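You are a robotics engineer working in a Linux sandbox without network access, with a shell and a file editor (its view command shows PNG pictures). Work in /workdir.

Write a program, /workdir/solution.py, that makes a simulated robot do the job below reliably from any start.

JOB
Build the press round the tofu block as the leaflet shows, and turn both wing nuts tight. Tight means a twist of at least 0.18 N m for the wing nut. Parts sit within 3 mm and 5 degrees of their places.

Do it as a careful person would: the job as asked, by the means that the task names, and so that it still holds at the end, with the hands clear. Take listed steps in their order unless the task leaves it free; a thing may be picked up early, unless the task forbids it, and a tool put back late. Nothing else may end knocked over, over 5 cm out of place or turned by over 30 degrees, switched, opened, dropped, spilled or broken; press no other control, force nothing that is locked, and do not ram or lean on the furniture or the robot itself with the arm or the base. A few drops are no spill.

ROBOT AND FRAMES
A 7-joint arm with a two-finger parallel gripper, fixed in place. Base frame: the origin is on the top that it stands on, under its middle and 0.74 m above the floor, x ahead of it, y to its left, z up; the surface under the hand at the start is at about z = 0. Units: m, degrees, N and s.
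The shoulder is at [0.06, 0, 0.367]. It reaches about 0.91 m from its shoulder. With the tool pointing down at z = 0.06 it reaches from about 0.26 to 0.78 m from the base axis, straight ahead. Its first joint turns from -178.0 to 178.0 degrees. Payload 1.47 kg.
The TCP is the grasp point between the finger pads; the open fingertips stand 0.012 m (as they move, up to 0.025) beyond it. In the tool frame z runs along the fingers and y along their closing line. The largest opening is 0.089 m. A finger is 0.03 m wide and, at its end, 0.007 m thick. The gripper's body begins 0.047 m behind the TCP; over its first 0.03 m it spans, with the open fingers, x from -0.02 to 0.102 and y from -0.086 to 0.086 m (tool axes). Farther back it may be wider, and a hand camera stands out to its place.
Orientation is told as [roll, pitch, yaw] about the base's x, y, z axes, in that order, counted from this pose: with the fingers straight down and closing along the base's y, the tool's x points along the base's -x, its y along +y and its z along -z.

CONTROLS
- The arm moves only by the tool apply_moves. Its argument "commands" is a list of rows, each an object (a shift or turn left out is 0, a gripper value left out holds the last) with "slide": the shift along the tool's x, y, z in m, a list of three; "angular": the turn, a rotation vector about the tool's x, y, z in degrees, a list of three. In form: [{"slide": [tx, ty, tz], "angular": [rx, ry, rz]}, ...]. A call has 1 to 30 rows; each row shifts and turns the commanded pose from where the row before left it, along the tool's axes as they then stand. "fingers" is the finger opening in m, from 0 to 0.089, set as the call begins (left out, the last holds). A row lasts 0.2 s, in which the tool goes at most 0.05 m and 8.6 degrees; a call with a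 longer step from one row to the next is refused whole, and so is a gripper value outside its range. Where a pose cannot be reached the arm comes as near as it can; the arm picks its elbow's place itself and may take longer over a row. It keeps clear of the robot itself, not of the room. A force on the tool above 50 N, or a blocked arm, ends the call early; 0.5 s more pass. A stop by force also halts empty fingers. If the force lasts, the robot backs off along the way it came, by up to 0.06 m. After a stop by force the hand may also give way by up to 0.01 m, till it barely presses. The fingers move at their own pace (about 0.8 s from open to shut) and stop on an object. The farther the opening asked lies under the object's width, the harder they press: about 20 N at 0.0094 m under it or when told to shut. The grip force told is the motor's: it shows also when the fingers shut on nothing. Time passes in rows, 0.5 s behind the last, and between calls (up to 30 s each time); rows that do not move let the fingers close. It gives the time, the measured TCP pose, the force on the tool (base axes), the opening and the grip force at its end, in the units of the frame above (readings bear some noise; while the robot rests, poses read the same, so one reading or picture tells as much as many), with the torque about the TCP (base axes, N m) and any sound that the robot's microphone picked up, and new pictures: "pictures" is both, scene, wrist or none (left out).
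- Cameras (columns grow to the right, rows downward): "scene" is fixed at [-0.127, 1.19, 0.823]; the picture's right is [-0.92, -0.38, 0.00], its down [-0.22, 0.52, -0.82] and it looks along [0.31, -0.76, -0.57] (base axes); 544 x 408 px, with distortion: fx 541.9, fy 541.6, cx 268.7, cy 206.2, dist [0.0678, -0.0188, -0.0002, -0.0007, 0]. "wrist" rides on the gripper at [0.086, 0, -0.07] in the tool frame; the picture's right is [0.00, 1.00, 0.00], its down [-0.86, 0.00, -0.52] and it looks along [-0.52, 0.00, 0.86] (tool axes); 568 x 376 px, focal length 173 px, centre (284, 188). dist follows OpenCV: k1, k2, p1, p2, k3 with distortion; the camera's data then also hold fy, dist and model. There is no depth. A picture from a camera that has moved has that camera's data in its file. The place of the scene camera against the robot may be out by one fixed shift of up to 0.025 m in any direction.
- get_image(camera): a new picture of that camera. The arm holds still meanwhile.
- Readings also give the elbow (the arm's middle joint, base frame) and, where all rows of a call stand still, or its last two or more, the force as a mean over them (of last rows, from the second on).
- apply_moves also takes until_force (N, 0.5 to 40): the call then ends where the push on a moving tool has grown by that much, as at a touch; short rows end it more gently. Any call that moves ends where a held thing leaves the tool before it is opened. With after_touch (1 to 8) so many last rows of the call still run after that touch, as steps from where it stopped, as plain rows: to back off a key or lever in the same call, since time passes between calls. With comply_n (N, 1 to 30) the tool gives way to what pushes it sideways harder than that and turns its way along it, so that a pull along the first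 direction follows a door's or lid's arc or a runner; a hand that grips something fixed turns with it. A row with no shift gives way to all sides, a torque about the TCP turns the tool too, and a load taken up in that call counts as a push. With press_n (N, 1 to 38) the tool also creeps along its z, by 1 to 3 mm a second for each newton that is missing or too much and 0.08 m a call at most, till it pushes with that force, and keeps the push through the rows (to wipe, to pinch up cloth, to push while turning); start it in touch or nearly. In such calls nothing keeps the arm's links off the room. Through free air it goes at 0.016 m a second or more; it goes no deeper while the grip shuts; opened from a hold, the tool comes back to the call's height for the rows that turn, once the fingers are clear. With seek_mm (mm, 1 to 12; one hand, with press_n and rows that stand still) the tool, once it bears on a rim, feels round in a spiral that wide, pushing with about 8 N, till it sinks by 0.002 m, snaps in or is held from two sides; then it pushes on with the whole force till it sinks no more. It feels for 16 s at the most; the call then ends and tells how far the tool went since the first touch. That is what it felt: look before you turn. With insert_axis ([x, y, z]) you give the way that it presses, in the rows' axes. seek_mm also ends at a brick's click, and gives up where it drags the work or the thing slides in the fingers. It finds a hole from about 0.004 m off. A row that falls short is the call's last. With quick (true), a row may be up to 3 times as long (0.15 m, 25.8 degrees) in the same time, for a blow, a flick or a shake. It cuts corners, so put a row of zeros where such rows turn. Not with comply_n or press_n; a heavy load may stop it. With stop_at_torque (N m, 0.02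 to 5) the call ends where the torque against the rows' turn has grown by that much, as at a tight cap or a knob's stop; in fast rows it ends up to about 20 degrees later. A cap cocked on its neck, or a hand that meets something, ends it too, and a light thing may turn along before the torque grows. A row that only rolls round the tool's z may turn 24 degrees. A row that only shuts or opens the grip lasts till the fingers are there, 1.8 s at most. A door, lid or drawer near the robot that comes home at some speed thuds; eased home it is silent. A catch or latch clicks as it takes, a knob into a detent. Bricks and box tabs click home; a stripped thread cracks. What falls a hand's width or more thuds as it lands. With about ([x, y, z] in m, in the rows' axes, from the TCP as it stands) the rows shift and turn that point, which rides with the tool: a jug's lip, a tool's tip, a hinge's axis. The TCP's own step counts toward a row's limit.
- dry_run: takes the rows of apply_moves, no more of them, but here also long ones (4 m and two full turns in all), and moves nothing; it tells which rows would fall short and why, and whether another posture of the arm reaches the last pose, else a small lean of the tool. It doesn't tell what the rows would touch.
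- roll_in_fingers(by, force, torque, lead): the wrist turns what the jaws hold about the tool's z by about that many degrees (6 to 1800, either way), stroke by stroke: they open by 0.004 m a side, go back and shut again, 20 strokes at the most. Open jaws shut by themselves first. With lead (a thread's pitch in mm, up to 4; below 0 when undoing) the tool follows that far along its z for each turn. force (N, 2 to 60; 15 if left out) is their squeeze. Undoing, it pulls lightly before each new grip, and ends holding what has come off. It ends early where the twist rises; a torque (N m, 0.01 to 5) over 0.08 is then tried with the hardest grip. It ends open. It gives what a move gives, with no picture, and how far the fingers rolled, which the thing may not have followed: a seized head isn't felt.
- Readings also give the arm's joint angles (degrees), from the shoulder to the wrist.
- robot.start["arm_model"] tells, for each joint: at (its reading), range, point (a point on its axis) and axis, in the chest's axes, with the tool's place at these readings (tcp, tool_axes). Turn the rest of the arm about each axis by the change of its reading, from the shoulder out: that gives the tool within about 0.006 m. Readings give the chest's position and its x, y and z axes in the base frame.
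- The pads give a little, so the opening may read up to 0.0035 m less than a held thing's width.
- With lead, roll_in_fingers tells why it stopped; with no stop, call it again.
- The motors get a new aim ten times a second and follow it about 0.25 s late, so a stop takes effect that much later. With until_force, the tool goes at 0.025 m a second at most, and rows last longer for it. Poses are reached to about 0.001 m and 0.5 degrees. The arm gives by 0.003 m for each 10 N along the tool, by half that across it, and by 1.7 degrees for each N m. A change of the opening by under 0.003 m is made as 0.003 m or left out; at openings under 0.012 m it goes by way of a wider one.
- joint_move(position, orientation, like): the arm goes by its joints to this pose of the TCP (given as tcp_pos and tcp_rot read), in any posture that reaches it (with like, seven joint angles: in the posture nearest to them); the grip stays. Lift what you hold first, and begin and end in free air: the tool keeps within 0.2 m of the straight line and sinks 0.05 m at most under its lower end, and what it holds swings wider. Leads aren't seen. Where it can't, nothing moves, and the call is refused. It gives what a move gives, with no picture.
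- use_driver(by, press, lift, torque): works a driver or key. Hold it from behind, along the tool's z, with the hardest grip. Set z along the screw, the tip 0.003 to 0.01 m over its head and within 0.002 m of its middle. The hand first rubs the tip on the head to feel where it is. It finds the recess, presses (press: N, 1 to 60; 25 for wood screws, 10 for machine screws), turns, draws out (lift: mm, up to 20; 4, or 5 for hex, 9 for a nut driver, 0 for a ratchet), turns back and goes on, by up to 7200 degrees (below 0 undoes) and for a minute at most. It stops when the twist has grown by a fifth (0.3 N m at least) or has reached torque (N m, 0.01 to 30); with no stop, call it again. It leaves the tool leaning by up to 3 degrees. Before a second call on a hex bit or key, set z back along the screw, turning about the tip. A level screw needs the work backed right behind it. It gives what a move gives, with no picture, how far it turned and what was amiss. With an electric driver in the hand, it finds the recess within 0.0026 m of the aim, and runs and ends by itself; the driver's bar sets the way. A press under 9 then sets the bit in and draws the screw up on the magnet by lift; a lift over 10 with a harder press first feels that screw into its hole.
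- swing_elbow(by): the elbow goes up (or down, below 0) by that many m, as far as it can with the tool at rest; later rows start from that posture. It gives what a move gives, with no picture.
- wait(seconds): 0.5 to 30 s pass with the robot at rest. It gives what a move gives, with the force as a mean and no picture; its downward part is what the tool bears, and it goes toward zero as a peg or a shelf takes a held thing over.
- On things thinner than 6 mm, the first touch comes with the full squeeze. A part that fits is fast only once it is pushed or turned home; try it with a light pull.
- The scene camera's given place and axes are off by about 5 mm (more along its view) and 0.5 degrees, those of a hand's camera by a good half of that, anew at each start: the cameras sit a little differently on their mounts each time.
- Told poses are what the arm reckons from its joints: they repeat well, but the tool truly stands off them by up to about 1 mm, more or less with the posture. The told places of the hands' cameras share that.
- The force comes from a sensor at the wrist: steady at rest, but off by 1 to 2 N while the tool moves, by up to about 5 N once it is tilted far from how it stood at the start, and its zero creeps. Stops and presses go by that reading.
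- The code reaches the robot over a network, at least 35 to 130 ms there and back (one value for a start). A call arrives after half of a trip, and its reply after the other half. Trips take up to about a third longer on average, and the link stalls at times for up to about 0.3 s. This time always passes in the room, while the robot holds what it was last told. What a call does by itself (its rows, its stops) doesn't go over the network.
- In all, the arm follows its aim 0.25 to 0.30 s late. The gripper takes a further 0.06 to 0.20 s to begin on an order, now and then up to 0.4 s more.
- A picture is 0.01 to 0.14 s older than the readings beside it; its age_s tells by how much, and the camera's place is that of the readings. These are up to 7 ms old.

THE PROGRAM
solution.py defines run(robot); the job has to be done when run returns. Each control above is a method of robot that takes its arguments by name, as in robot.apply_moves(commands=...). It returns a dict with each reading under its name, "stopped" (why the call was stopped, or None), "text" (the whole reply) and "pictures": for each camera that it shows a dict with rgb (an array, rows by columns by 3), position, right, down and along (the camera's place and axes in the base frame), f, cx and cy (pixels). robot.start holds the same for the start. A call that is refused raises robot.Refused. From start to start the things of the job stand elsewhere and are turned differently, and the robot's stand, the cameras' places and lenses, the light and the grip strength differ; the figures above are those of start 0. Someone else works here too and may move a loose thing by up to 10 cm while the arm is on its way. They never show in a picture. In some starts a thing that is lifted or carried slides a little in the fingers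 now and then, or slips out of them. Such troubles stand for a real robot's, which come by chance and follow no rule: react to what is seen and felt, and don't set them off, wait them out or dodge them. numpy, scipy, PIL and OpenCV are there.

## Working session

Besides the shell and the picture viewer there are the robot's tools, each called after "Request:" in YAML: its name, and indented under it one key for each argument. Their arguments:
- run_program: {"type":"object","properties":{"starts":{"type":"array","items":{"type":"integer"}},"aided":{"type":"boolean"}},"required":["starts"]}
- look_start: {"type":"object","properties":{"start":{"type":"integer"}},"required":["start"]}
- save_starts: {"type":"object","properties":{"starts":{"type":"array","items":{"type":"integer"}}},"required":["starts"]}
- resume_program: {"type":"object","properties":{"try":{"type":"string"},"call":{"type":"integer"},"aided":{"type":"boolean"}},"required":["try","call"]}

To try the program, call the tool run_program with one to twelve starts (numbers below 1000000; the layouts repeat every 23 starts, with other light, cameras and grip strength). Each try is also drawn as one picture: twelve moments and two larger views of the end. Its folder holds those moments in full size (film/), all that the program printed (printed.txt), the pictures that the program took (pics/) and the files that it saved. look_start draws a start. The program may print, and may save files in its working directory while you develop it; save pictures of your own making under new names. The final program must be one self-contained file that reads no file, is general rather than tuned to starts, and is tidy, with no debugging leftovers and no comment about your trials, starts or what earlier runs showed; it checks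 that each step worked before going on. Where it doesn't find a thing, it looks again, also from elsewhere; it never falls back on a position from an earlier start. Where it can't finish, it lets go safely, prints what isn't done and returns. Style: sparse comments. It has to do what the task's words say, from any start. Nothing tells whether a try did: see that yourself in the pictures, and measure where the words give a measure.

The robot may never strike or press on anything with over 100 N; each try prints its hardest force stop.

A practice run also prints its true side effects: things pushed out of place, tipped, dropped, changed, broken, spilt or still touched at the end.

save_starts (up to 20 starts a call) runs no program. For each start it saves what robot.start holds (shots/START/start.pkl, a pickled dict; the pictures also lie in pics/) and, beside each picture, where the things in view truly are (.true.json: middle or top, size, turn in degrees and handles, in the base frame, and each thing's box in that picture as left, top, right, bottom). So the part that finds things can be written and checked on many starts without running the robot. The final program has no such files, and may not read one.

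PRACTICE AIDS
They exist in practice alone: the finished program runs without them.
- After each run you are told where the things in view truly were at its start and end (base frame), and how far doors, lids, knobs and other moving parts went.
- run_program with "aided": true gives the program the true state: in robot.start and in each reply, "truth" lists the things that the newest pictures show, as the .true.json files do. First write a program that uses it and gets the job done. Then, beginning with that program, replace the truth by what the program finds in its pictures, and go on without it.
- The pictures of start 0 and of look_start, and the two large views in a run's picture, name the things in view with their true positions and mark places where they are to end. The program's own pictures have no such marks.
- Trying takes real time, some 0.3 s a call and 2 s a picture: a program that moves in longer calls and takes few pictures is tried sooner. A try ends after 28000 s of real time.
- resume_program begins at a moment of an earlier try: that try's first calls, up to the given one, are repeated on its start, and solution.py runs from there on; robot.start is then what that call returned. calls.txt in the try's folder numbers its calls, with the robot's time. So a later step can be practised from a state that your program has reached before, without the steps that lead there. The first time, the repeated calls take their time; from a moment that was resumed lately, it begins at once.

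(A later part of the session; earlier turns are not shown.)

```bash
cd /workdir; cat mk.sh ed.sh; wc -l src/*.py; cat src/a_geom.py src/b_parts.py src/d_arm.py
```

```text
#!/bin/bash
cd /workdir; if [ $# -eq 0 ]; then cat src/*.py > solution.py; else cat src/*.py dev/common.py "$@" > solution.py; fi; python3 -c "exec(open('solution.py').read())"
#!/bin/bash
cd /workdir; cat > tmp/ed.py; PYTHONPATH=dev python3 -c "from sub import *; exec(open('tmp/ed.py').read())"
  158 src/a_geom.py
  152 src/b_parts.py
  216 src/c_fit.py
  117 src/c_gind.py
  207 src/d_arm.py
  191 src/e_bench.py
  321 src/f_plan.py
  191 src/g_eyes.py
  371 src/h_build.py
 1924 total
"""Builds the tofu press in the leaflet's order and tightens both wing nuts."""
import contextlib
import functools
import itertools

import cv2
import numpy as np
from scipy.spatial import ConvexHull
from scipy.spatial.distance import cdist
from scipy.spatial.transform import Rotation

MM = 0.001
X, Y, Z = np.eye(3)


# ---------------------------------------------------------------- geometry

def first(pair):
    return pair[0]


def second(pair):
    return pair[1]


def unit(v):
    return v / np.maximum(np.linalg.norm(v, axis=-1, keepdims=True), 1e-12)


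def wrap(degrees):
    return (degrees + 180) % 360 - 180


def heading(v):
    return np.degrees(np.arctan2(v[1], v[0]))


def turn(axis, degrees):
    return cv2.Rodrigues(unit(np.asarray(axis, float)) * np.radians(degrees))[0]


def angle_between(a, b):
    return np.degrees(np.arccos(np.clip(unit(a) @ unit(b), -1, 1)))


def swing(a, b):
    """The shortest rotation that takes direction a to direction b."""
    return turn(np.cross(a, b) + 1e-9 * np.cross(a, [1, 2, 3]), angle_between(a, b))


class Pose:
    def __init__(self, p=(0, 0, 0), R=np.eye(3)):
        self.p, self.R = np.array(p, float), np.array(R, float)

    def __matmul__(self, other):
        return Pose(self.p + self.R @ other.p, self.R @ other.R)

    def __call__(self, points):
        return np.asarray(points) @ self.R.T + self.p

    def inv(self):
        return Pose(-self.R.T @ self.p, self.R.T)

    def shifted(self, by):
        return Pose(self.p + by, self.R)

    def at_height(self, z):
        return Pose([self.p[0], self.p[1], z], self.R)

    def turned(self, R, about):
        return Pose(about + R @ (self.p - about), R @ self.R)

    def distance(self, other):
        return np.linalg.norm(self.p - other.p)

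    def angle(self, other):
        return np.degrees(np.arccos(np.clip((np.sum(self.R * other.R) - 1) / 2, -1, 1)))

    x = property(lambda self: self.R[:, 0])
    y = property(lambda self: self.R[:, 1])
    z = property(lambda self: self.R[:, 2])
    tilt = property(lambda self: angle_between(self.z, Z))


def box(x, y, z):
    """Corners of a box. Each extent, in mm, is a (low, high) pair or a half width."""
    return np.array(list(itertools.product(*[(-e, e) if np.isscalar(e) else e for e in (x, y, z)]))) * MM


def circle(x, radius, z, corners=32):
    a = np.linspace(0, 2 * np.pi, corners + 1)
    return np.stack([x + radius * np.cos(a), radius * np.sin(a), z + 0 * a], 1) * MM


def cylinder(x, radius, low, high):
    return np.vstack([circle(x, radius, low)[1:], circle(x, radius, high)[1:]])


def rectangle(x, y, z):
    return box(x, y, (z,))[[0, 1, 3, 2, 0]]


def along(a, b, spacing):
    """Cuts a line into equal stretches. Returns their middles and the vector of one."""
    n = max(1, round(np.linalg.norm(b - a) / spacing))
    return a + (b - a) * ((np.arange(n) + 0.5) / n)[:, None], (b - a) / n


STEP, BRIGHT_LINE, DARK_LINE = 0, 1, -1


class Solid:
    """A union of convex pieces, with points along its edges and along the lines drawn on it."""

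    def __init__(self, pieces, lines=(), spacing=2.5 * MM):
        hulls = [ConvexHull(piece) for piece in pieces]
        self.pieces = pieces
        self.corners = np.vstack(pieces)
        self.low, self.high = self.corners.min(0), self.corners.max(0)
        self.planes = [np.unique(hull.equations.round(6) + 0.0, axis=0) for hull in hulls]
        rows = [row for hull in hulls for row in self._edge_rows(hull, spacing)]
        for line, kind in lines:
            for a, b in zip(line, line[1:]):
                points, stretch = along(a, b, spacing)
                rows += [(p, stretch, Z, Z, False, kind) for p in points]
        self.points, self.stretches, self.left, self.right, self.smooth, self.kind = map(np.array, zip(*rows))

    def _edge_rows(self, hull, spacing):
        for i, neighbours in enumerate(hull.neighbors):
            for k, j in enumerate(neighbours):
                left, right = hull.equations[i, :3], hull.equations[j, :3]
                if j < i or left @ right > 0.9999:
                    continue
                a, b = hull.points[np.delete(hull.simplices[i], k)]
                (points, stretch), smooth = along(a, b, spacing), left @ right > 0.9
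                beyond = [left + right] if smooth else [left - 0.1 * right, right - 0.1 * left]
                free = np.all([self.distance(points + 0.2 * MM * unit(v)) > 0 for v in beyond], axis=0)
                yield from ((p, stretch, left, right, smooth, STEP) for p in points[free])

    def distance(self, points):
        """A lower bound of each point's distance from the solid; negative inside."""
        return np.min([(points @ e[:, :3].T + e[:, 3]).max(1) for e in self.planes], axis=0)

    def hides(self, points, eye):
        hidden = np.zeros(len(points), bool)
        for e in self.planes:
            near, far = points @ e[:, :3].T + e[:, 3] + 0.03 * MM, e[:, :3] @ eye + e[:, 3]
            t = near / np.where(near == far, 1e-12, near - far)
            enter = np.where(near > 0, np.where(far > 0, 2, t), 0).max(1)
            leave = np.where((near <= 0) & (far > 0), t, 1).min(1)
            hidden |= enter < leave
        return hidden

    def edges_seen_from(self, eye):
        sight = eye - self.points
        left, right = (sight * self.left).sum(1) > 0, (sight * self.right).sum(1) > 0
        index = np.flatnonzero(~self.smooth | (left != right))
        return index[~self.hides(self.points[index], eye)]


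# ---------------------------------------------------------------- the kit (mm)
# The base's origin lies on the table under its middle; the other parts' origins are their middles.

BASE_TOP, GROOVE_Y, NOTCH_X, STUD_X, STUD_TOP = 28, 36, 52, 98, 140
SIGNS = (-1, 1)


def span(sign, a, b):
    return sign * a, sign * b


def wing(sign):
    outline = [(7, 2), (18, 9), (21, 21.5), (13.5, 22), (7, 11.5)]
    return np.array([(sign * x, y, z - 11) for x, z in outline for y in (-1.5, 1.5)]) * MM


def bores(places, radius, heights):
    return [(circle(x, radius, z, 14), STEP) for x in places for z in heights]


BASE_PRINT = ([(rectangle(43.9, 28, BASE_TOP), BRIGHT_LINE)]
              + [(box((x,), 19, (BASE_TOP,)), DARK_LINE) for x in 13.3 * np.arange(-2.5, 3)])
UPRIGHT, ON_SIDE, UPSIDE_DOWN = np.eye(3), turn(X, 90), turn(X, 180)
TUMBLES = [(turn(Y, pitch) @ turn(X, roll), 360) for pitch in (0, -22, 22, -50, 50, -90, 90)
           for roll in np.linspace(0, 180, 1 + round(6 * np.cos(np.radians(pitch))))]


class Kind(Solid):
    """A solid with its colour (log red/green, log green/blue, log green), that colour's spread,
    and the ways it can rest: each an orientation and the turn after which it looks the same."""

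    def __init__(self, name, pieces, colour, spread, rests, lines=(), spacing=2.5):
        super().__init__(pieces, lines, spacing * MM)
        self.name, self.colour, self.spread, self.rests = name, colour, spread, rests
        self.radius = np.linalg.norm(self.corners, axis=1).max()

    def surface(self):
        return np.vstack([skin(piece, min(self.radius / 15, 2.5 * MM)) for piece in self.pieces])

    def twins(self):
        """The turns about its own axis after which it looks the same."""
        return [turn(Z, yaw) for yaw in range(0, 360, self.rests[0][1])]

    def likeness(self, colours):
        return np.exp(-(((colours - self.colour) / self.spread) ** 2).sum(-1) / 2)

    def resting(self, pose, level):
        return pose.shifted(Z * (level - pose(self.corners)[:, 2].min()))

    def levelled(self, pose):
        """The nearest pose in which it rests on level ground."""
        up = max((pose.R @ twin @ rest[2] for rest, _ in self.rests for twin in self.twins), key=lambda up: up[2])
        return pose.turned(swing(up, Z), pose.p)


BASE = Kind("base", [box(120, 80, (0, BASE_TOP))] + [cylinder(s * STUD_X, 7, BASE_TOP, 104) for s in SIGNS]
            + [cylinder(s * STUD_X, 3.7, 104, STUD_TOP - 0.3) for s in SIGNS],
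            (0.15, 0.11, 4.55), (0.08, 0.07, 0.3), [(UPRIGHT, 180)],
            BASE_PRINT + [(rectangle(75.5, span(s, 30.5, 41.5), BASE_TOP), STEP) for s in SIGNS], 4)
TOFU = Kind("tofu", [box(43.6, 27.6, 17.7)], (0.04, 0.13, 5.5), (0.08, 0.09, 0.4), [(UPRIGHT, 180), (ON_SIDE, 180)])
LONG_SIDE = Kind("long side", [box(75, 5, (-31, 4)), box(46.5, 5, (4, 31))]
                 + [box(span(s, 57.5, 75), 5, (4, 31)) for s in SIGNS],
                 (0.26, 0.39, 4.9), (0.09, 0.1, 0.55), [(UPRIGHT, 180), (ON_SIDE, 360)])
SHORT_SIDE = Kind("short side", [box(55, 5, (0, 27)), box(30.5, 5, (-27, 0))]
                  + [box(span(s, 41.5, 55), 5, (-27, 0)) for s in SIGNS],
                  (0.46, 0.27, 4.55), (0.1, 0.11, 0.55), [(UPRIGHT, 180), (ON_SIDE, 360)])
LID = Kind("lid", [box(46, 30, (-20, -8)), box(27.3, 12.7, (-8, 19.7))],
           (0.26, 0.37, 4.9), (0.09, 0.1, 0.55), [(UPRIGHT, 180)])
BAR = Kind("bar", [box(118, 15, 8)], (0.2, 0.15, 4.45), (0.09, 0.08, 0.3), [(UPRIGHT, 180), (ON_SIDE, 180)],
           bores((-STUD_X, STUD_X), 4.6, (-8, 8)), 3)
COLLAR = Kind("collar", [cylinder(0, 12, -6, 6)], (0.0, 0.01, 4.3), (0.07, 0.07, 0.35),
              [(UPRIGHT, 1), (ON_SIDE, 180)], bores((0,), 4.3, (-6, 6)))
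NUT = Kind("wing nut", [cylinder(0, 9, -11, 2)] + [wing(s) for s in SIGNS], (0.02, 0.04, 5.2), (0.07, 0.07, 0.55),
           [(UPRIGHT, 180)] + [(ON_SIDE @ turn(Z, roll), 360) for roll in (-21, 0, 21)] + [(turn(X, 127), 360)],
           bores((0,), 4, (-11, 2)), 1.8)
RACK, BOARD = (Kind("board", [box(159.5, 159.5, (0, 10))], colour, (0.08, 0.08, 0.6), [(UPRIGHT, 90)], spacing=8)
               for colour in [(-0.16, 0.2, 4.95), (-0.22, 0.03, 4.85)])
REVERSIBLE = TOFU, BAR, COLLAR
RACK_SLOTS = list(zip([LONG_SIDE, LONG_SIDE, SHORT_SIDE, SHORT_SIDE], [(20, y, 10) for y in (-115, -40, 35, 110)]))
HOLDERS = Solid([box(kind.high[0] / MM + 5, 10, (0, 12)) + np.array(at) * MM for kind, at in RACK_SLOTS], spacing=0.1)
LEAFLET = Kind("leaflet", [np.vstack([box(210, 97, (0,)), box(210, (85, 97), (265,))])],
               (0.04, 0.06, 5.55), (0.1, 0.1, 0.25), [(UPRIGHT, 360)], spacing=10)
ROBOT_STAND = Solid([box(141, (-134, 219), (75, 100)), box((-23, 143), 36, (100, 430)), box((-5, 125), 80, (100, 430)),
                     box((-135, -75), (140, 200), (100, 900))], spacing=0.1)


def right_way_up(kind, pose):
    return pose @ Pose(R=UPSIDE_DOWN) if kind in REVERSIBLE and pose.z[2] < 0 else pose


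def nearest_twin(kind, pose, like):
    return min((pose @ Pose(R=twin) for twin in kind.twins), key=like.angle)


def seat(x, y, z, yaw=0):
    return Pose(np.array([x, y, z]) * MM, turn(Z, yaw))


# The parts' places on the base, in the leaflet's order.
SEATS = {TOFU: [seat(0, 0, 46)],
         LONG_SIDE: [seat(0, s * GROOVE_Y, 51) for s in SIGNS],
         SHORT_SIDE: [seat(s * NOTCH_X, 0, 55, 90) for s in SIGNS],
         LID: [seat(0, 0, 84)],
         BAR: [seat(0, 0, 112)],
         COLLAR: [seat(s * STUD_X, 0, 126) for s in SIGNS],
         NUT: [seat(s * STUD_X, 0, 143) for s in SIGNS]}


# ---------------------------------------------------------------- the hand (mm, tool frame)

def fingertip(opening):
    """How far the fingers reach beyond the TCP, in m."""
    return np.sqrt(0.055 ** 2 - (opening / 2 - 0.009) ** 2) - 0.030


def finger_pieces(opening):
    y, z = opening / 2 / MM, fingertip(opening) / MM
    knuckle = np.arctan2(z + 30, y - 9) - np.radians(29)
    outlines = [(15, [(y, z), (y + 7, z), (y + 7, z - 44), (y, z - 44)]),
                (10, [(y + 7, z - 10), (y + 13, z - 14), (y + 18, z - 46), (y + 4, z - 46)]),
                (15, [(y + 4, z - 42), (y + 11, z - 39), (y + 18, z - 44), (27, -80), (13, -72)]),
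                (10, [(y + 15, z - 41), (y + 32, z - 57), (y + 26, z - 68), (y + 4, z - 53)]),
                (9, [(y + 30, z - 55), (35 + 57 * np.cos(knuckle), -91 + 57 * np.sin(knuckle)), (40, -98),
                     (y + 20, z - 65)])]
    return [np.array([(x, sign * a, b) for a, b in outline for x in (-half, half)]) * MM
            for half, outline in outlines for sign in SIGNS]


def skin(piece, spacing):
    """Points all over a convex piece."""
    points = []
    for corners in piece[ConvexHull(piece).simplices]:
        n = int(np.ptp(corners, axis=0).max() / spacing * 1.5) + 1
        points += [np.array([i, j, n - i - j]) @ corners / n for i in range(n + 1) for j in range(n + 1 - i)]
    points = np.array(points)
    return np.vstack([piece, points[np.unique((points / spacing).round(), axis=0, return_index=True)[1]]])


HOUSING = np.vstack([skin(np.vstack([box(29, 30, (-47,)), box(33, 53, (-72,)), box(41, 55, (-160,))]), 10 * MM),
                     skin(box((-63, -36), 20, (-128, -82)), 10 * MM),
                     skin(box((72, 112), 17, (-108, -63)), 8 * MM),
                     skin(box((35, 100), 15, (-135, -92)), 12 * MM),
                     skin(cylinder(0, 52, -340, -160)[::4], 25 * MM)])


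@functools.cache
def finger_skin(opening_mm):
    return np.vstack([skin(piece, 5 * MM) for piece in finger_pieces(opening_mm * MM)])


# ---------------------------------------------------------------- the arm

SHOULDER = np.array([0.06, 0.0, 0.367])
UPPER_ARM, FOREARM, WRIST = (0.293, 0.0525), (0.3425, 0.0775), (0.2468, 0.076)  # length and offset
TOOL_DOWN = np.diag([-1.0, 1.0, -1.0])
WIDE_OPEN = 0.089


class Failed(Exception):
    """A step didn't work."""


class Lost(Failed):
    """A part isn't where it was thought to be."""


def pointing_down(p, camera_side):
    """The tool at p, fingers down, with its camera toward the given heading."""
    return Pose(p, turn(Z, camera_side + 180) @ TOOL_DOWN)


def around_shoulder(azimuth, radius, z):
    return SHOULDER * [1, 1, 0] + turn(Z, azimuth) @ [radius, 0, z]


def reach_of(p):
    return np.linalg.norm((p - SHOULDER)[:2])


def outward(p):
    return unit((p - SHOULDER) * [1, 1, 0])


def dot(a, b):
    return (a * b).sum(-1, keepdims=True)


def tool_at(joints):
    links = [0 * X, 0 * X, 0 * X, (UPPER_ARM[1], 0, UPPER_ARM[0]), (-FOREARM[1], 0, FOREARM[0]), 0 * X,
             (-WRIST[1], 0, WRIST[0])]
    pose = Pose(SHOULDER)
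    for link, axis, angle in zip(links, itertools.cycle((Z, Y)), joints):
        pose = pose @ Pose(link, turn(axis, angle))
    return pose @ Pose(R=turn(Z, 180))


def postures(tool):
    """The elbow-up joint angles that reach a tool pose, and each one's loads: 0 at ease, 1 at a limit."""
    def angle(a, b, axis):
        return np.arctan2(dot(np.cross(a, b), axis), dot(a, b))

    def link_axis(link, length, offset):
        return unit(link * length + np.cross(elbow_axis, link) * offset)

    roll, branch = (column.reshape(-1, 1) for column in np.meshgrid(np.radians(np.arange(-168, 169, 2)), SIGNS))
    offset, hinge = tool.x * np.cos(roll) - tool.y * np.sin(roll), -tool.y * np.cos(roll) - tool.x * np.sin(roll)
    wrist = tool.p - SHOULDER - WRIST[0] * tool.z - WRIST[1] * offset
    upper, fore, span = np.hypot(*UPPER_ARM), np.hypot(*FOREARM), np.sqrt(dot(wrist, wrist))

    # The elbow lies on a circle round the line to the wrist, where the forearm is square to the wrist's hinge.
    line, along_line = wrist / span, (upper ** 2 - fore ** 2 + span ** 2) / (2 * span)
    radius, across = np.sqrt(np.abs(upper ** 2 - along_line ** 2)), unit(hinge - line * dot(hinge, line))
    slant = np.arctan2(radius, span - along_line) + np.arctan2(FOREARM[1], FOREARM[0])
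    aside = dot(hinge, line) / np.maximum(dot(hinge, across), 1e-9) / np.tan(slant)
    spoke = across * aside + np.cross(line, across) * branch * np.sqrt(np.abs(1 - aside ** 2))
    elbow = line * along_line + spoke * radius

    elbow_axis = unit(np.cross(elbow, wrist))
    upper_axis, fore_axis = link_axis(elbow, UPPER_ARM[0], -UPPER_ARM[1]), link_axis(wrist - elbow, *FOREARM)
    side = unit(np.cross(Z, upper_axis))
    side *= np.where(dot(side, elbow_axis) < 0, -1, 1)
    joints = np.degrees(np.hstack([angle(Y, side, Z), angle(Z, upper_axis, side), angle(side, elbow_axis, upper_axis),
                                   angle(upper_axis, fore_axis, elbow_axis) % (2 * np.pi),
                                   angle(elbow_axis, hinge, fore_axis), angle(fore_axis, tool.z, hinge), roll]))
    swung, flipped = np.abs(elbow_axis[:, 2:]), joints[:, 5:6] < 10
    loads = np.hstack([(joints - [0, 0, 0, 104.5, 0, 42, 0]) / [172, 112, 120, 64, 170, 125, 170],
                       0.95 * flipped, np.sqrt(swung / 0.7)])
    loads[:, 3:4] += 0.25 * swung * ~flipped  # The robot draws a swung elbow back up, which folds it further.
    elbow_up = dot(elbow_axis, np.cross(Z, wrist))[:, 0] > 0
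    usable = elbow_up & (np.abs(np.hstack([aside, along_line / upper, loads[:, :7]])) < 1).all(1)
    return joints[usable], np.abs(loads[usable])


def posture(tool):
    """The easiest joint angles for a tool pose, and their greatest load."""
    joints, loads = postures(tool)
    if not len(joints):
        return None, np.inf
    easiest = (loads ** 8).sum(1).argmin()
    return joints[easiest], loads[easiest].max()


def posture_for(path, now, inertia):
    """The joint angles from which the tool can best go along a path. inertia favours those near the present ones."""
    costs, after = np.zeros(1), None
    for tool in path[::-1]:
        joints, loads = postures(tool)
        if not len(joints):
            raise Failed("a pose is out of reach")
        onward = 0 if after is None else (costs + cdist(joints, after, "sqeuclidean") / 150).min(1)
        costs, after = onward + (loads ** 8).sum(1) + loads[:, 2] ** 2 + loads[:, -1] ** 4, joints
    change = inertia * (((after - now) / 180) ** 2).sum(1) + 0.5 * (after[:, 5] * now[5] < 0)
    return after[np.argmin(costs / len(path) + change)]


def joint_routes(start, goal):
    """Ways between two postures, as lists of postures: the straight one, then ones that draw the arm in."""
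    def drawn_in(share, shoulder):
        q = start + (goal - start) * share
        plumb = np.degrees(np.arctan(np.tan(np.radians(30 - shoulder)) * np.cos(np.radians(q[4]))))
        return np.array([q[0], shoulder, q[2], 150, q[4], plumb, q[6]])

    stations = [(0.5,), (0, 1), (0, 0.5, 1), (0, 0.25, 0.5, 0.75, 1)]
    return [[start, goal]] + [[start, *(drawn_in(share, shoulder) for share in shares), goal]
                              for shares in stations for shoulder in (-10, -22, -35)]


def between(a, b, share):
    return Pose(a.p + (b.p - a.p) * share, a.R @ cv2.Rodrigues(cv2.Rodrigues(a.R.T @ b.R)[0] * share)[0])


def steps(a, b, stride=0.045, twist=8.0):
    n = int(max(a.distance(b) / stride, a.angle(b) / twist)) + 1
    return [between(a, b, (i + 1) / n) for i in range(n)]


class Arm:
    """The robot's controls in the base frame. aim is the commanded pose, pose the measured one."""

    def __init__(self, robot):
        self.robot = robot
        self._read(robot.start)
        self.aim = self.pose

    def _read(self, reply):
        self.reply = reply
        turned = Rotation.from_euler("xyz", reply["tcp_rot"], degrees=True).as_matrix()
        self.pose = Pose(reply["tcp_pos"], turned @ TOOL_DOWN)
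        self.joints, self.opening = np.array(reply["joint angles"]), reply["gripper_width"]
        self.force, self.torque = np.array(reply["ft_force"]), np.array(reply["ft_torque"])
        self.squeeze, self.stopped = reply["gripper_force"], reply["stopped"]

    def _rows(self, path):
        """The rows for a path, rounded as the robot does it, and the pose at which they end."""
        rows, end = [], self.aim
        for pose in path:
            move = end.inv() @ pose
            slide, angular = move.p.round(4), Rotation.from_matrix(move.R).as_rotvec(degrees=True).round(1)
            rows.append({"slide": slide.tolist(), "angular": angular.tolist()})
            end = end @ Pose(slide, turn(angular, np.linalg.norm(angular)))
        return rows, end

    def follow(self, path, **options):
        """Runs through the poses, one row each. Tells whether the tool got to the last."""
        for part in (path[i:i + 30] for i in range(0, len(path), 30)):
            rows, end = self._rows(part)
            try:
                self._read(self.robot.apply_moves(commands=rows, **options))
            except self.robot.Refused as reason:
                raise Failed(f"the robot refused a move ({reason})") from reason
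            if self.stopped or self.pose.distance(end) > 5 * MM or self.pose.angle(end) > 3:
                passed = [self.pose]
                if "row's line" in str(self.stopped):
                    passed = [p for a, b in zip([self.aim] + part, part) for p in steps(a, b, 0.2 * MM, 0.2)]
                self.aim = min(passed, key=lambda p: p.distance(self.pose) + MM * p.angle(self.pose))
                return False
            self.aim = end
        return True

    def line(self, goal, stride=0.045, **options):
        return self.follow(steps(self.aim, goal, stride), **options)

    def move(self, goal, stride=0.045, **options):
        if not self.line(goal, stride, **options):
            raise Failed(f"the hand didn't get there ({self.stopped or 'out of reach'})")

    def shift(self, by, stride=0.045, **options):
        return self.line(self.aim.shifted(by), stride, **options)

    def rest(self, rows=2, **options):
        self.follow([self.aim] * rows, **options)

    def press_down(self, force, **options):
        self.rest(press_n=force, insert_axis=(-self.aim.R[2]).tolist(), **options)
        self.aim = self.pose

    def grip(self, opening):
        self.rest(1, fingers=float(np.clip(opening, 0, WIDE_OPEN)))

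    def swing_to(self, joints, splits=3):
        """Goes straight to a posture by the joints, in shorter legs where the robot refuses a long one.

        Tells whether the robot found a way."""
        goal = tool_at(joints)
        angles = Rotation.from_matrix(goal.R @ TOOL_DOWN).as_euler("xyz", degrees=True)
        try:
            self._read(self.robot.joint_move(position=goal.p.tolist(), orientation=angles.tolist(),
                                             like=joints.tolist()))
        except self.robot.Refused:
            return splits > 0 and all(self.swing_to(q, splits - 1) for q in ((self.joints + joints) / 2, joints))
        self.aim = goal
        if self.stopped or self.pose.distance(goal) > 5 * MM:
            self.aim = self.pose
            raise Failed(f"the arm stopped on its way ({self.stopped})")
        return True
```

```bash
cd /workdir; cat src/h_build.py
```

```text
# ---------------------------------------------------------------- building

ENTRY = {TOFU: 8, LONG_SIDE: 8, SHORT_SIDE: 54, LID: 18, BAR: 36, COLLAR: 20, NUT: 8}  # mm over the seat
HOME = {LONG_SIDE: 3.5, SHORT_SIDE: 13}
TOFU_SQUEEZE = 3.6  # N
THREAD_PITCH = 1.25 * MM
THREAD_START, WING_GRIP, CLEAR_OF_WINGS = 149.7 * MM, 4.2 * MM, 54 * MM
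TIGHT = 0.3  # N m, with a margin over the 0.18 asked for


class Builder(Scout):
    def __init__(self, robot):
        super().__init__(robot)
        self.held = self.grasp = self.in_hand = None
        self.target, self.mishaps, self.as_planned = self.arm.pose, [], True

    def room(self):
        return Room(self.bench, self.held) if self.held else super().room()

    def outline(self):
        load = [self.in_hand(self.held.kind.surface[::5])] if self.held else []
        return np.vstack([super().outline(), *load])

    def rise(self, level=HIGH):
        super().rise(level)
        if self.held:
            self.check_grip()

    def planner(self, thing):
        return Planner(self.bench, thing, self.mishaps)

    def approach(self, thing, planner):
        """Brings the fingers over a part, looking at it from two heights. Returns the grasp."""
        arm, views, looks, last = self.arm, [], 0, None

        def bias(tool):
            return last.angle(tool) / 20 + last.distance(tool) / 0.03 if last else 0

        while len(views) < 7:
            if len(views) < 4:
                grasp = planner.first_move(thing.pose, bias)[1]
            if grasp is None:
                raise Lost(f"the {thing.kind.name} can't be gripped where it lies")
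            tool = self.target = thing.pose @ grasp.tool
            if looks and (tool.angle(last) > 16 or tool.distance(last) > 0.012):
                looks = 0
            if looks == 2:
                return grasp
            tips = tool(finger_skin(round(grasp.opening / MM)))[:, 2].min()
            level_with_top, last = tool.shifted(way_out(tool) * (thing.top - tips)), tool
            if looks:
                arm.move(level_with_top.shifted(0.012 * Z), 5 * MM, until_force=6)
            else:
                self.travel(self.aloft(level_with_top), level_with_top, tool)
                arm.move(level_with_top.shifted(0.06 * Z), 0.02, fingers=grasp.opening)
            views, looks = views + [self.look()], looks + 1
            self.recognise(thing, views[-3:])
        raise Lost(f"the {thing.kind.name} can't be made out")

    def reach_for(self, thing, grasp):
        """Lowers the fingers to a part. Where they are to end at the floor, they feel for it."""
        arm, tool = self.arm, thing.pose @ grasp.tool
        height = (arm.aim.p - tool.p) @ way_out(tool)
        arm.move(tool.shifted(way_out(tool) * (height - 6 * MM)), 5 * MM, fingers=grasp.opening)
        tips = tool(finger_skin(round(grasp.width / MM)))
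        spare = (tips[:, 2] - self.bench.floor(tips, -2 * MM)).min()
        if spare > 2 * MM:
            arm.line(tool, 2 * MM, until_force=4)
        elif arm.line(tool.shifted(MM * Z), 2 * MM, until_force=4):
            arm.shift(-7 * MM * Z, 0.7 * MM, until_force=3)
            arm.shift(Z * (fingertip(grasp.width) - fingertip(grasp.opening) + max(spare, 0) - 0.5 * MM))
        if arm.pose.distance(tool) > 3 * MM:
            raise Failed(f"the fingers didn't get down to the {thing.kind.name}")

    def push(self, thing, shove):
        arm, start = self.arm, thing.pose @ shove.tool
        if shove.drag:
            if arm.line(start.shifted(4 * MM * Z), 2 * MM, until_force=3, fingers=0):
                arm.shift(-0.012 * Z, 0.7 * MM, until_force=3)
            arm.shift(shove.stroke, 4 * MM, press_n=4)
            arm.aim = arm.pose
        else:
            self.reach_for(thing, shove)
            arm.shift(shove.stroke, 3 * MM, until_force=5)
            arm.shift(-8 * MM * unit(shove.stroke), 3 * MM, until_force=5)
        thing.pose = thing.pose.shifted(arm.pose.p - start.p)
        self.recover(thing)

    def take(self, thing, grasp):
        arm, kind = self.arm, thing.kind
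        if kind is TOFU:
            self.squeeze_gently(grasp.width)
        else:
            arm.grip(grasp.width - 0.014)
        if arm.opening > grasp.width + 5 * MM:
            arm.grip(grasp.opening)
            raise Failed(f"the fingers didn't shut on the {kind.name}")
        self.held, self.in_hand = thing, arm.pose.inv() @ thing.pose
        self.grasp, self.as_planned = grasp, kind is TOFU or arm.opening > grasp.width - 5 * MM
        if not arm.shift(0.016 * Z, 4 * MM, until_force=15) and arm.force[2] < -10:
            self.release()
            raise Failed(f"the {kind.name} doesn't come up")
        self.inspect_grip(self.look())

    def squeeze_gently(self, width):
        for step in range(5):
            self.arm.rest(5, fingers=min(width + 1.8 * MM, WIDE_OPEN) - 3.1 * MM * step)
            squeeze = self.arm.squeeze
            self.arm.rest(2)
            if step > 1 and (squeeze + self.arm.squeeze) / 2 > TOFU_SQUEEZE:
                break

    def holding(self):
        return bool(self.held) and self.arm.squeeze > 1 and self.arm.opening > 2 * MM

    def check_grip(self):
        if not self.holding():
            raise Lost(f"the {self.held.kind.name} isn't in the fingers")

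    def inspect_grip(self, view):
        """Finds how the held part sits between the pads."""
        thing, tool = self.held, self.arm.pose
        self.check_grip()
        thing.pose = tool @ self.in_hand
        pose, score = fit_in_hand(*thing, view)
        if score > SURE and thing.kind is not TOFU:
            thing.pose, self.in_hand = pose, tool.inv() @ pose
        return score

    def present_grasp(self):
        width, direct = self.arm.opening, self.grasp.direct and self.as_planned
        return Grasp(self.in_hand.inv(), width / MM, (self.grasp.opening - width) / MM, 0, direct)

    def release(self):
        self.held.pose, self.held = self.arm.pose @ self.in_hand, None
        self.arm.grip(self.grasp.opening)

    def withdraw(self):
        self.arm.shift(0.035 * way_out(self.arm.aim), 0.01)

    def let_go(self):
        self.release()
        self.withdraw()

    def put_down(self):
        """Leaves the held part on the bench, so that it can be taken in a better way."""
        arm, thing = self.arm, self.held
        put, rest = self.planner(thing).stop(self.present_grasp(), arm.pose @ self.in_hand)
        tool = self.target = put @ self.in_hand.inv()
        self.travel(tool.shifted(0.04 * Z), tool, level=LOW)
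        self.inspect_grip(self.look())
        if thing.kind not in RIGHTS_ITSELF:
            arm.move((put @ self.in_hand.inv()).shifted(0.025 * Z))
        self.lower()
        self.let_go()
        thing.pose = rest

    def lower(self):
        pose = self.arm.pose @ self.in_hand
        drop = pose(self.held.kind.corners)[:, 2].min() - self.bench.floor(pose.p)
        if self.arm.shift((4 * MM - drop) * Z, 3 * MM, until_force=4):
            self.arm.shift(-9 * MM * Z, 0.7 * MM, until_force=2.5)

    def aim_at(self, seat, height):
        """The tool's pose that holds the part at a height over its seat."""
        return (self.bench.base.pose @ seat).shifted(height * Z) @ self.in_hand.inv()

    def carry(self, seat):
        kind = self.held.kind
        home = self.target = self.aim_at(seat, 0)
        above = self.aloft(self.aim_at(seat, ENTRY[kind] * MM + 0.03), LOW)
        self.travel(above, *(half_turn(home) if kind is NUT else [home]), inertia=1.5 if kind is TOFU else 0.1,
                    level=LOW)

    def come_close(self, seat):
        if self.arm.aim.angle(self.aim_at(seat, 0)) > 25:
            self.travel(self.aloft(self.aim_at(seat, 0)), self.aim_at(seat, 0))
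        self.arm.move(self.aim_at(seat, 0).at_height(self.arm.aim.p[2] - 0.01), 0.02)
        self.arm.move(self.aim_at(seat, (ENTRY[self.held.kind] + 7) * MM), 5 * MM, until_force=5)

    def line_up(self, seat, least=0.58):
        """Brings the held part to just over the place where it meets the press, looking at both on the way."""
        for step in self.carry, self.come_close:
            step(seat)
            view = self.look()
            self.inspect_grip(view)
            if self.track_base(view, [self.held]) < least:
                self.search_base()
                return self.line_up(seat, 0)

    def height_over(self, seat):
        return self.arm.pose.p[2] - self.aim_at(seat, 0).p[2]

    def touch_down(self, seat):
        """Lowers the held part toward its seat till it bears on something."""
        for level, stride in (ENTRY[self.held.kind] - 3, 0.8), (3, 1.5), (-8, 0.8):
            drop = self.height_over(seat) - level * MM
            if drop > 0 and not self.arm.shift(-drop * Z, stride * MM, until_force=3.5):
                break

    def insert(self, seat):
        """Lowers the held part into its seat, feeling round for the way in where it meets a rim."""
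        arm, kind = self.arm, self.held.kind
        arm.move(self.aim_at(seat, max(self.height_over(seat), (ENTRY[kind] + 3) * MM)), 2 * MM)
        for _ in range(5):
            self.touch_down(seat)
            if kind in (TOFU, NUT) or self.height_over(seat) < HOME.get(kind, 8) * MM:
                return
            arm.press_down(6, seek_mm=4)
            if self.height_over(seat) < HOME.get(kind, 8) * MM:
                return
        raise Failed(f"the {kind.name} didn't go in")

    def confirm(self, thing, seat):
        """Checks from the pictures that a part sits in its place."""
        bench, views = self.bench, []
        for side in None, 70, -70:
            views.append(self.look_at(thing.pose.p, side, 0.22) if side else self.look())
            if side:
                self.track_base(views[-1], [thing])
            score, pose = bench.fit_in_seat(thing.kind, seat, views, thing)
            if score > 0.4 and bench.seats_under(Thing(thing.kind, pose)) and pose.p[2] < seat.p[2] + 2.5 * MM:
                thing.pose = pose
                bench.loose.remove(thing)
                bench.seated.append(thing)
                return score
        raise Failed(f"the {thing.kind.name} doesn't sit right")

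    def start_thread(self):
        """Gives the held nut a quarter turn, pulls on it to feel that the thread has taken, and lets it go."""
        arm, nut = self.arm, self.held
        arm.follow(helix(arm.aim, (arm.pose @ self.in_hand).p, 90, 10), press_n=3)
        arm.aim = arm.pose
        if arm.shift(3 * MM * Z, 0.3 * MM, until_force=2.5) or not self.holding():
            raise Failed("the wing nut didn't take the thread")
        self.release()
        nut.pose = nut.pose.at_height(THREAD_START)

    def screw_down(self, nut, side):
        """Turns a started nut down its stud by the flats of its wings till it is tight.

        Each half turn begins with the camera toward the heading side."""
        arm, done = self.arm, (side - heading(nut.pose.x) + 20) % 180 - 20
        start = pointing_down(nut.pose.p + (WING_GRIP + fingertip(0)) * Z, side - done)
        for _ in range(20):
            arm.follow(helix(arm.aim, start.p, -((heading(start.x) - heading(arm.aim.x) + 170) % 360 - 170), 20, 0))
            arm.move(start, 0.01)
            arm.grip(0)
            if arm.opening > 8 * MM:
                start = start.shifted(1.5 * MM * Z)
            elif not arm.follow(helix(start, start.p, 180 - done, 4), stop_at_torque=0.08) and self.tighten():
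                nut.pose = Pose(nut.pose.p, turn(Z, heading(arm.pose.x)))
                return arm.grip(CLEAR_OF_WINGS)
            else:
                done = (side - heading(arm.aim.x) + 20) % 180 - 20
                start = pointing_down(arm.aim.p, side - done)
            drag = arm.force
            arm.grip(CLEAR_OF_WINGS)
            start = start.shifted((drag - arm.force) * [1, 1, 0] * 0.07 * MM)
        raise Failed("the wing nut doesn't come tight")

    def tighten(self):
        arm = self.arm
        for _ in range(22):
            arm.follow([arm.aim @ Pose(R=turn(Z, 2))])
            twist = arm.torque[2]
            arm.rest(1)
            if min(twist, arm.torque[2]) > TIGHT:
                return True
        return False

    def recover(self, thing):
        """Frees the hand after a mishap, and finds out what has become of the part."""
        if self.holding():
            return self.put_down()
        spots = [thing.pose.p]
        if self.held:
            self.release()
            spots[:0] = thing.pose.p + 0.04 * unit(spots[0] - thing.pose.p), (spots[0] + thing.pose.p) / 2
        self.rise()
        self.arm.grip(WIDE_OPEN)
        if thing in self.bench.loose:
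            self.bench.loose.remove(thing)
        for spot in spots:
            if self.bench.missing(thing.kind):
                self.look_round(spot)

    def awkwardness(self, thing):
        cost, off_base = self.planner(thing).first_move(thing.pose)[0], self.bench.floor(thing.pose.p) < 0.02
        return cost >= LAST_RESORT, off_base, cost + 5 * thing.pose.distance(self.bench.base.pose)

    def finish(self, thing, seat, side):
        if thing.kind is NUT:
            self.screw_down(thing, side)
        self.withdraw()
        self.confirm(thing, seat)

    def attempt(self, thing):
        """Takes a part to its seat, or else to a place where it can be taken in a better way."""
        planner = self.planner(thing)
        if self.bench.seats_under(thing):
            grasp = upright_grasps(thing.kind)[0]
            seat = planner.best_seat(grasp)[1]
            home = self.target = self.bench.base.pose @ seat @ grasp.tool
            self.travel(self.aloft(home), *half_turn(home) * (thing.kind is NUT))
            self.arm.grip(CLEAR_OF_WINGS)
            return self.finish(thing, seat, heading(home.x))
        grasp = self.approach(thing, planner)
        if isinstance(grasp, Shove):
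            return self.push(thing, grasp)
        self.reach_for(thing, grasp)
        self.take(thing, grasp)
        grasp = self.present_grasp()
        cost, seat = planner.best_seat(grasp) if grasp.direct else (np.inf, None)
        if cost == np.inf:
            return self.put_down()
        self.line_up(seat)
        self.insert(seat)
        side = heading(self.arm.aim.x)
        if thing.kind is NUT:
            self.start_thread()
        else:
            self.release()
        self.finish(thing, seat, side)

    def mount_part(self, kind):
        thing = None
        for _ in range(16):
            parts = self.find(kind)
            thing = thing if thing in parts else min(parts, key=self.awkwardness)
            for step in self.attempt, self.recover, self.recover:
                try:
                    step(thing)
                    break
                except Failed as trouble:
                    print(f"Trying again: {trouble}.")
                    self.mishaps += [self.target] * (step == self.attempt)
            if thing in self.bench.seated:
                return
            if self.held:
                break
        raise Failed(f"the {kind.name} couldn't be fitted")


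def helix(tool, axis, angle, step, pitch=THREAD_PITCH):
    """The way of a tool that turns a right-handed nut down an upright axis."""
    angles = np.linspace(0, angle, int(abs(angle) / step) + 2)[1:]
    return [tool.turned(turn(-Z, a), axis).shifted(-pitch * a / 360 * Z) for a in angles]


def half_turn(tool):
    return [tool @ Pose(R=turn(Z, angle)) for angle in (0, 90, 180)]


def run(robot):
    builder = Builder(robot)
    try:
        builder.survey()
        while builder.bench.parts_left():
            builder.mount_part(builder.bench.parts_left()[0])
        print("The press is built and both wing nuts are tight.")
    except Failed as trouble:
        left = builder.bench.parts_left() if builder.bench else SEATS
        print(f"Stopped: {trouble}. Not done: {', '.join(kind.name for kind in left)}.")
        if builder.holding():
            builder.lower()
            builder.let_go()
    with contextlib.suppress(Failed):
        builder.rise()
```

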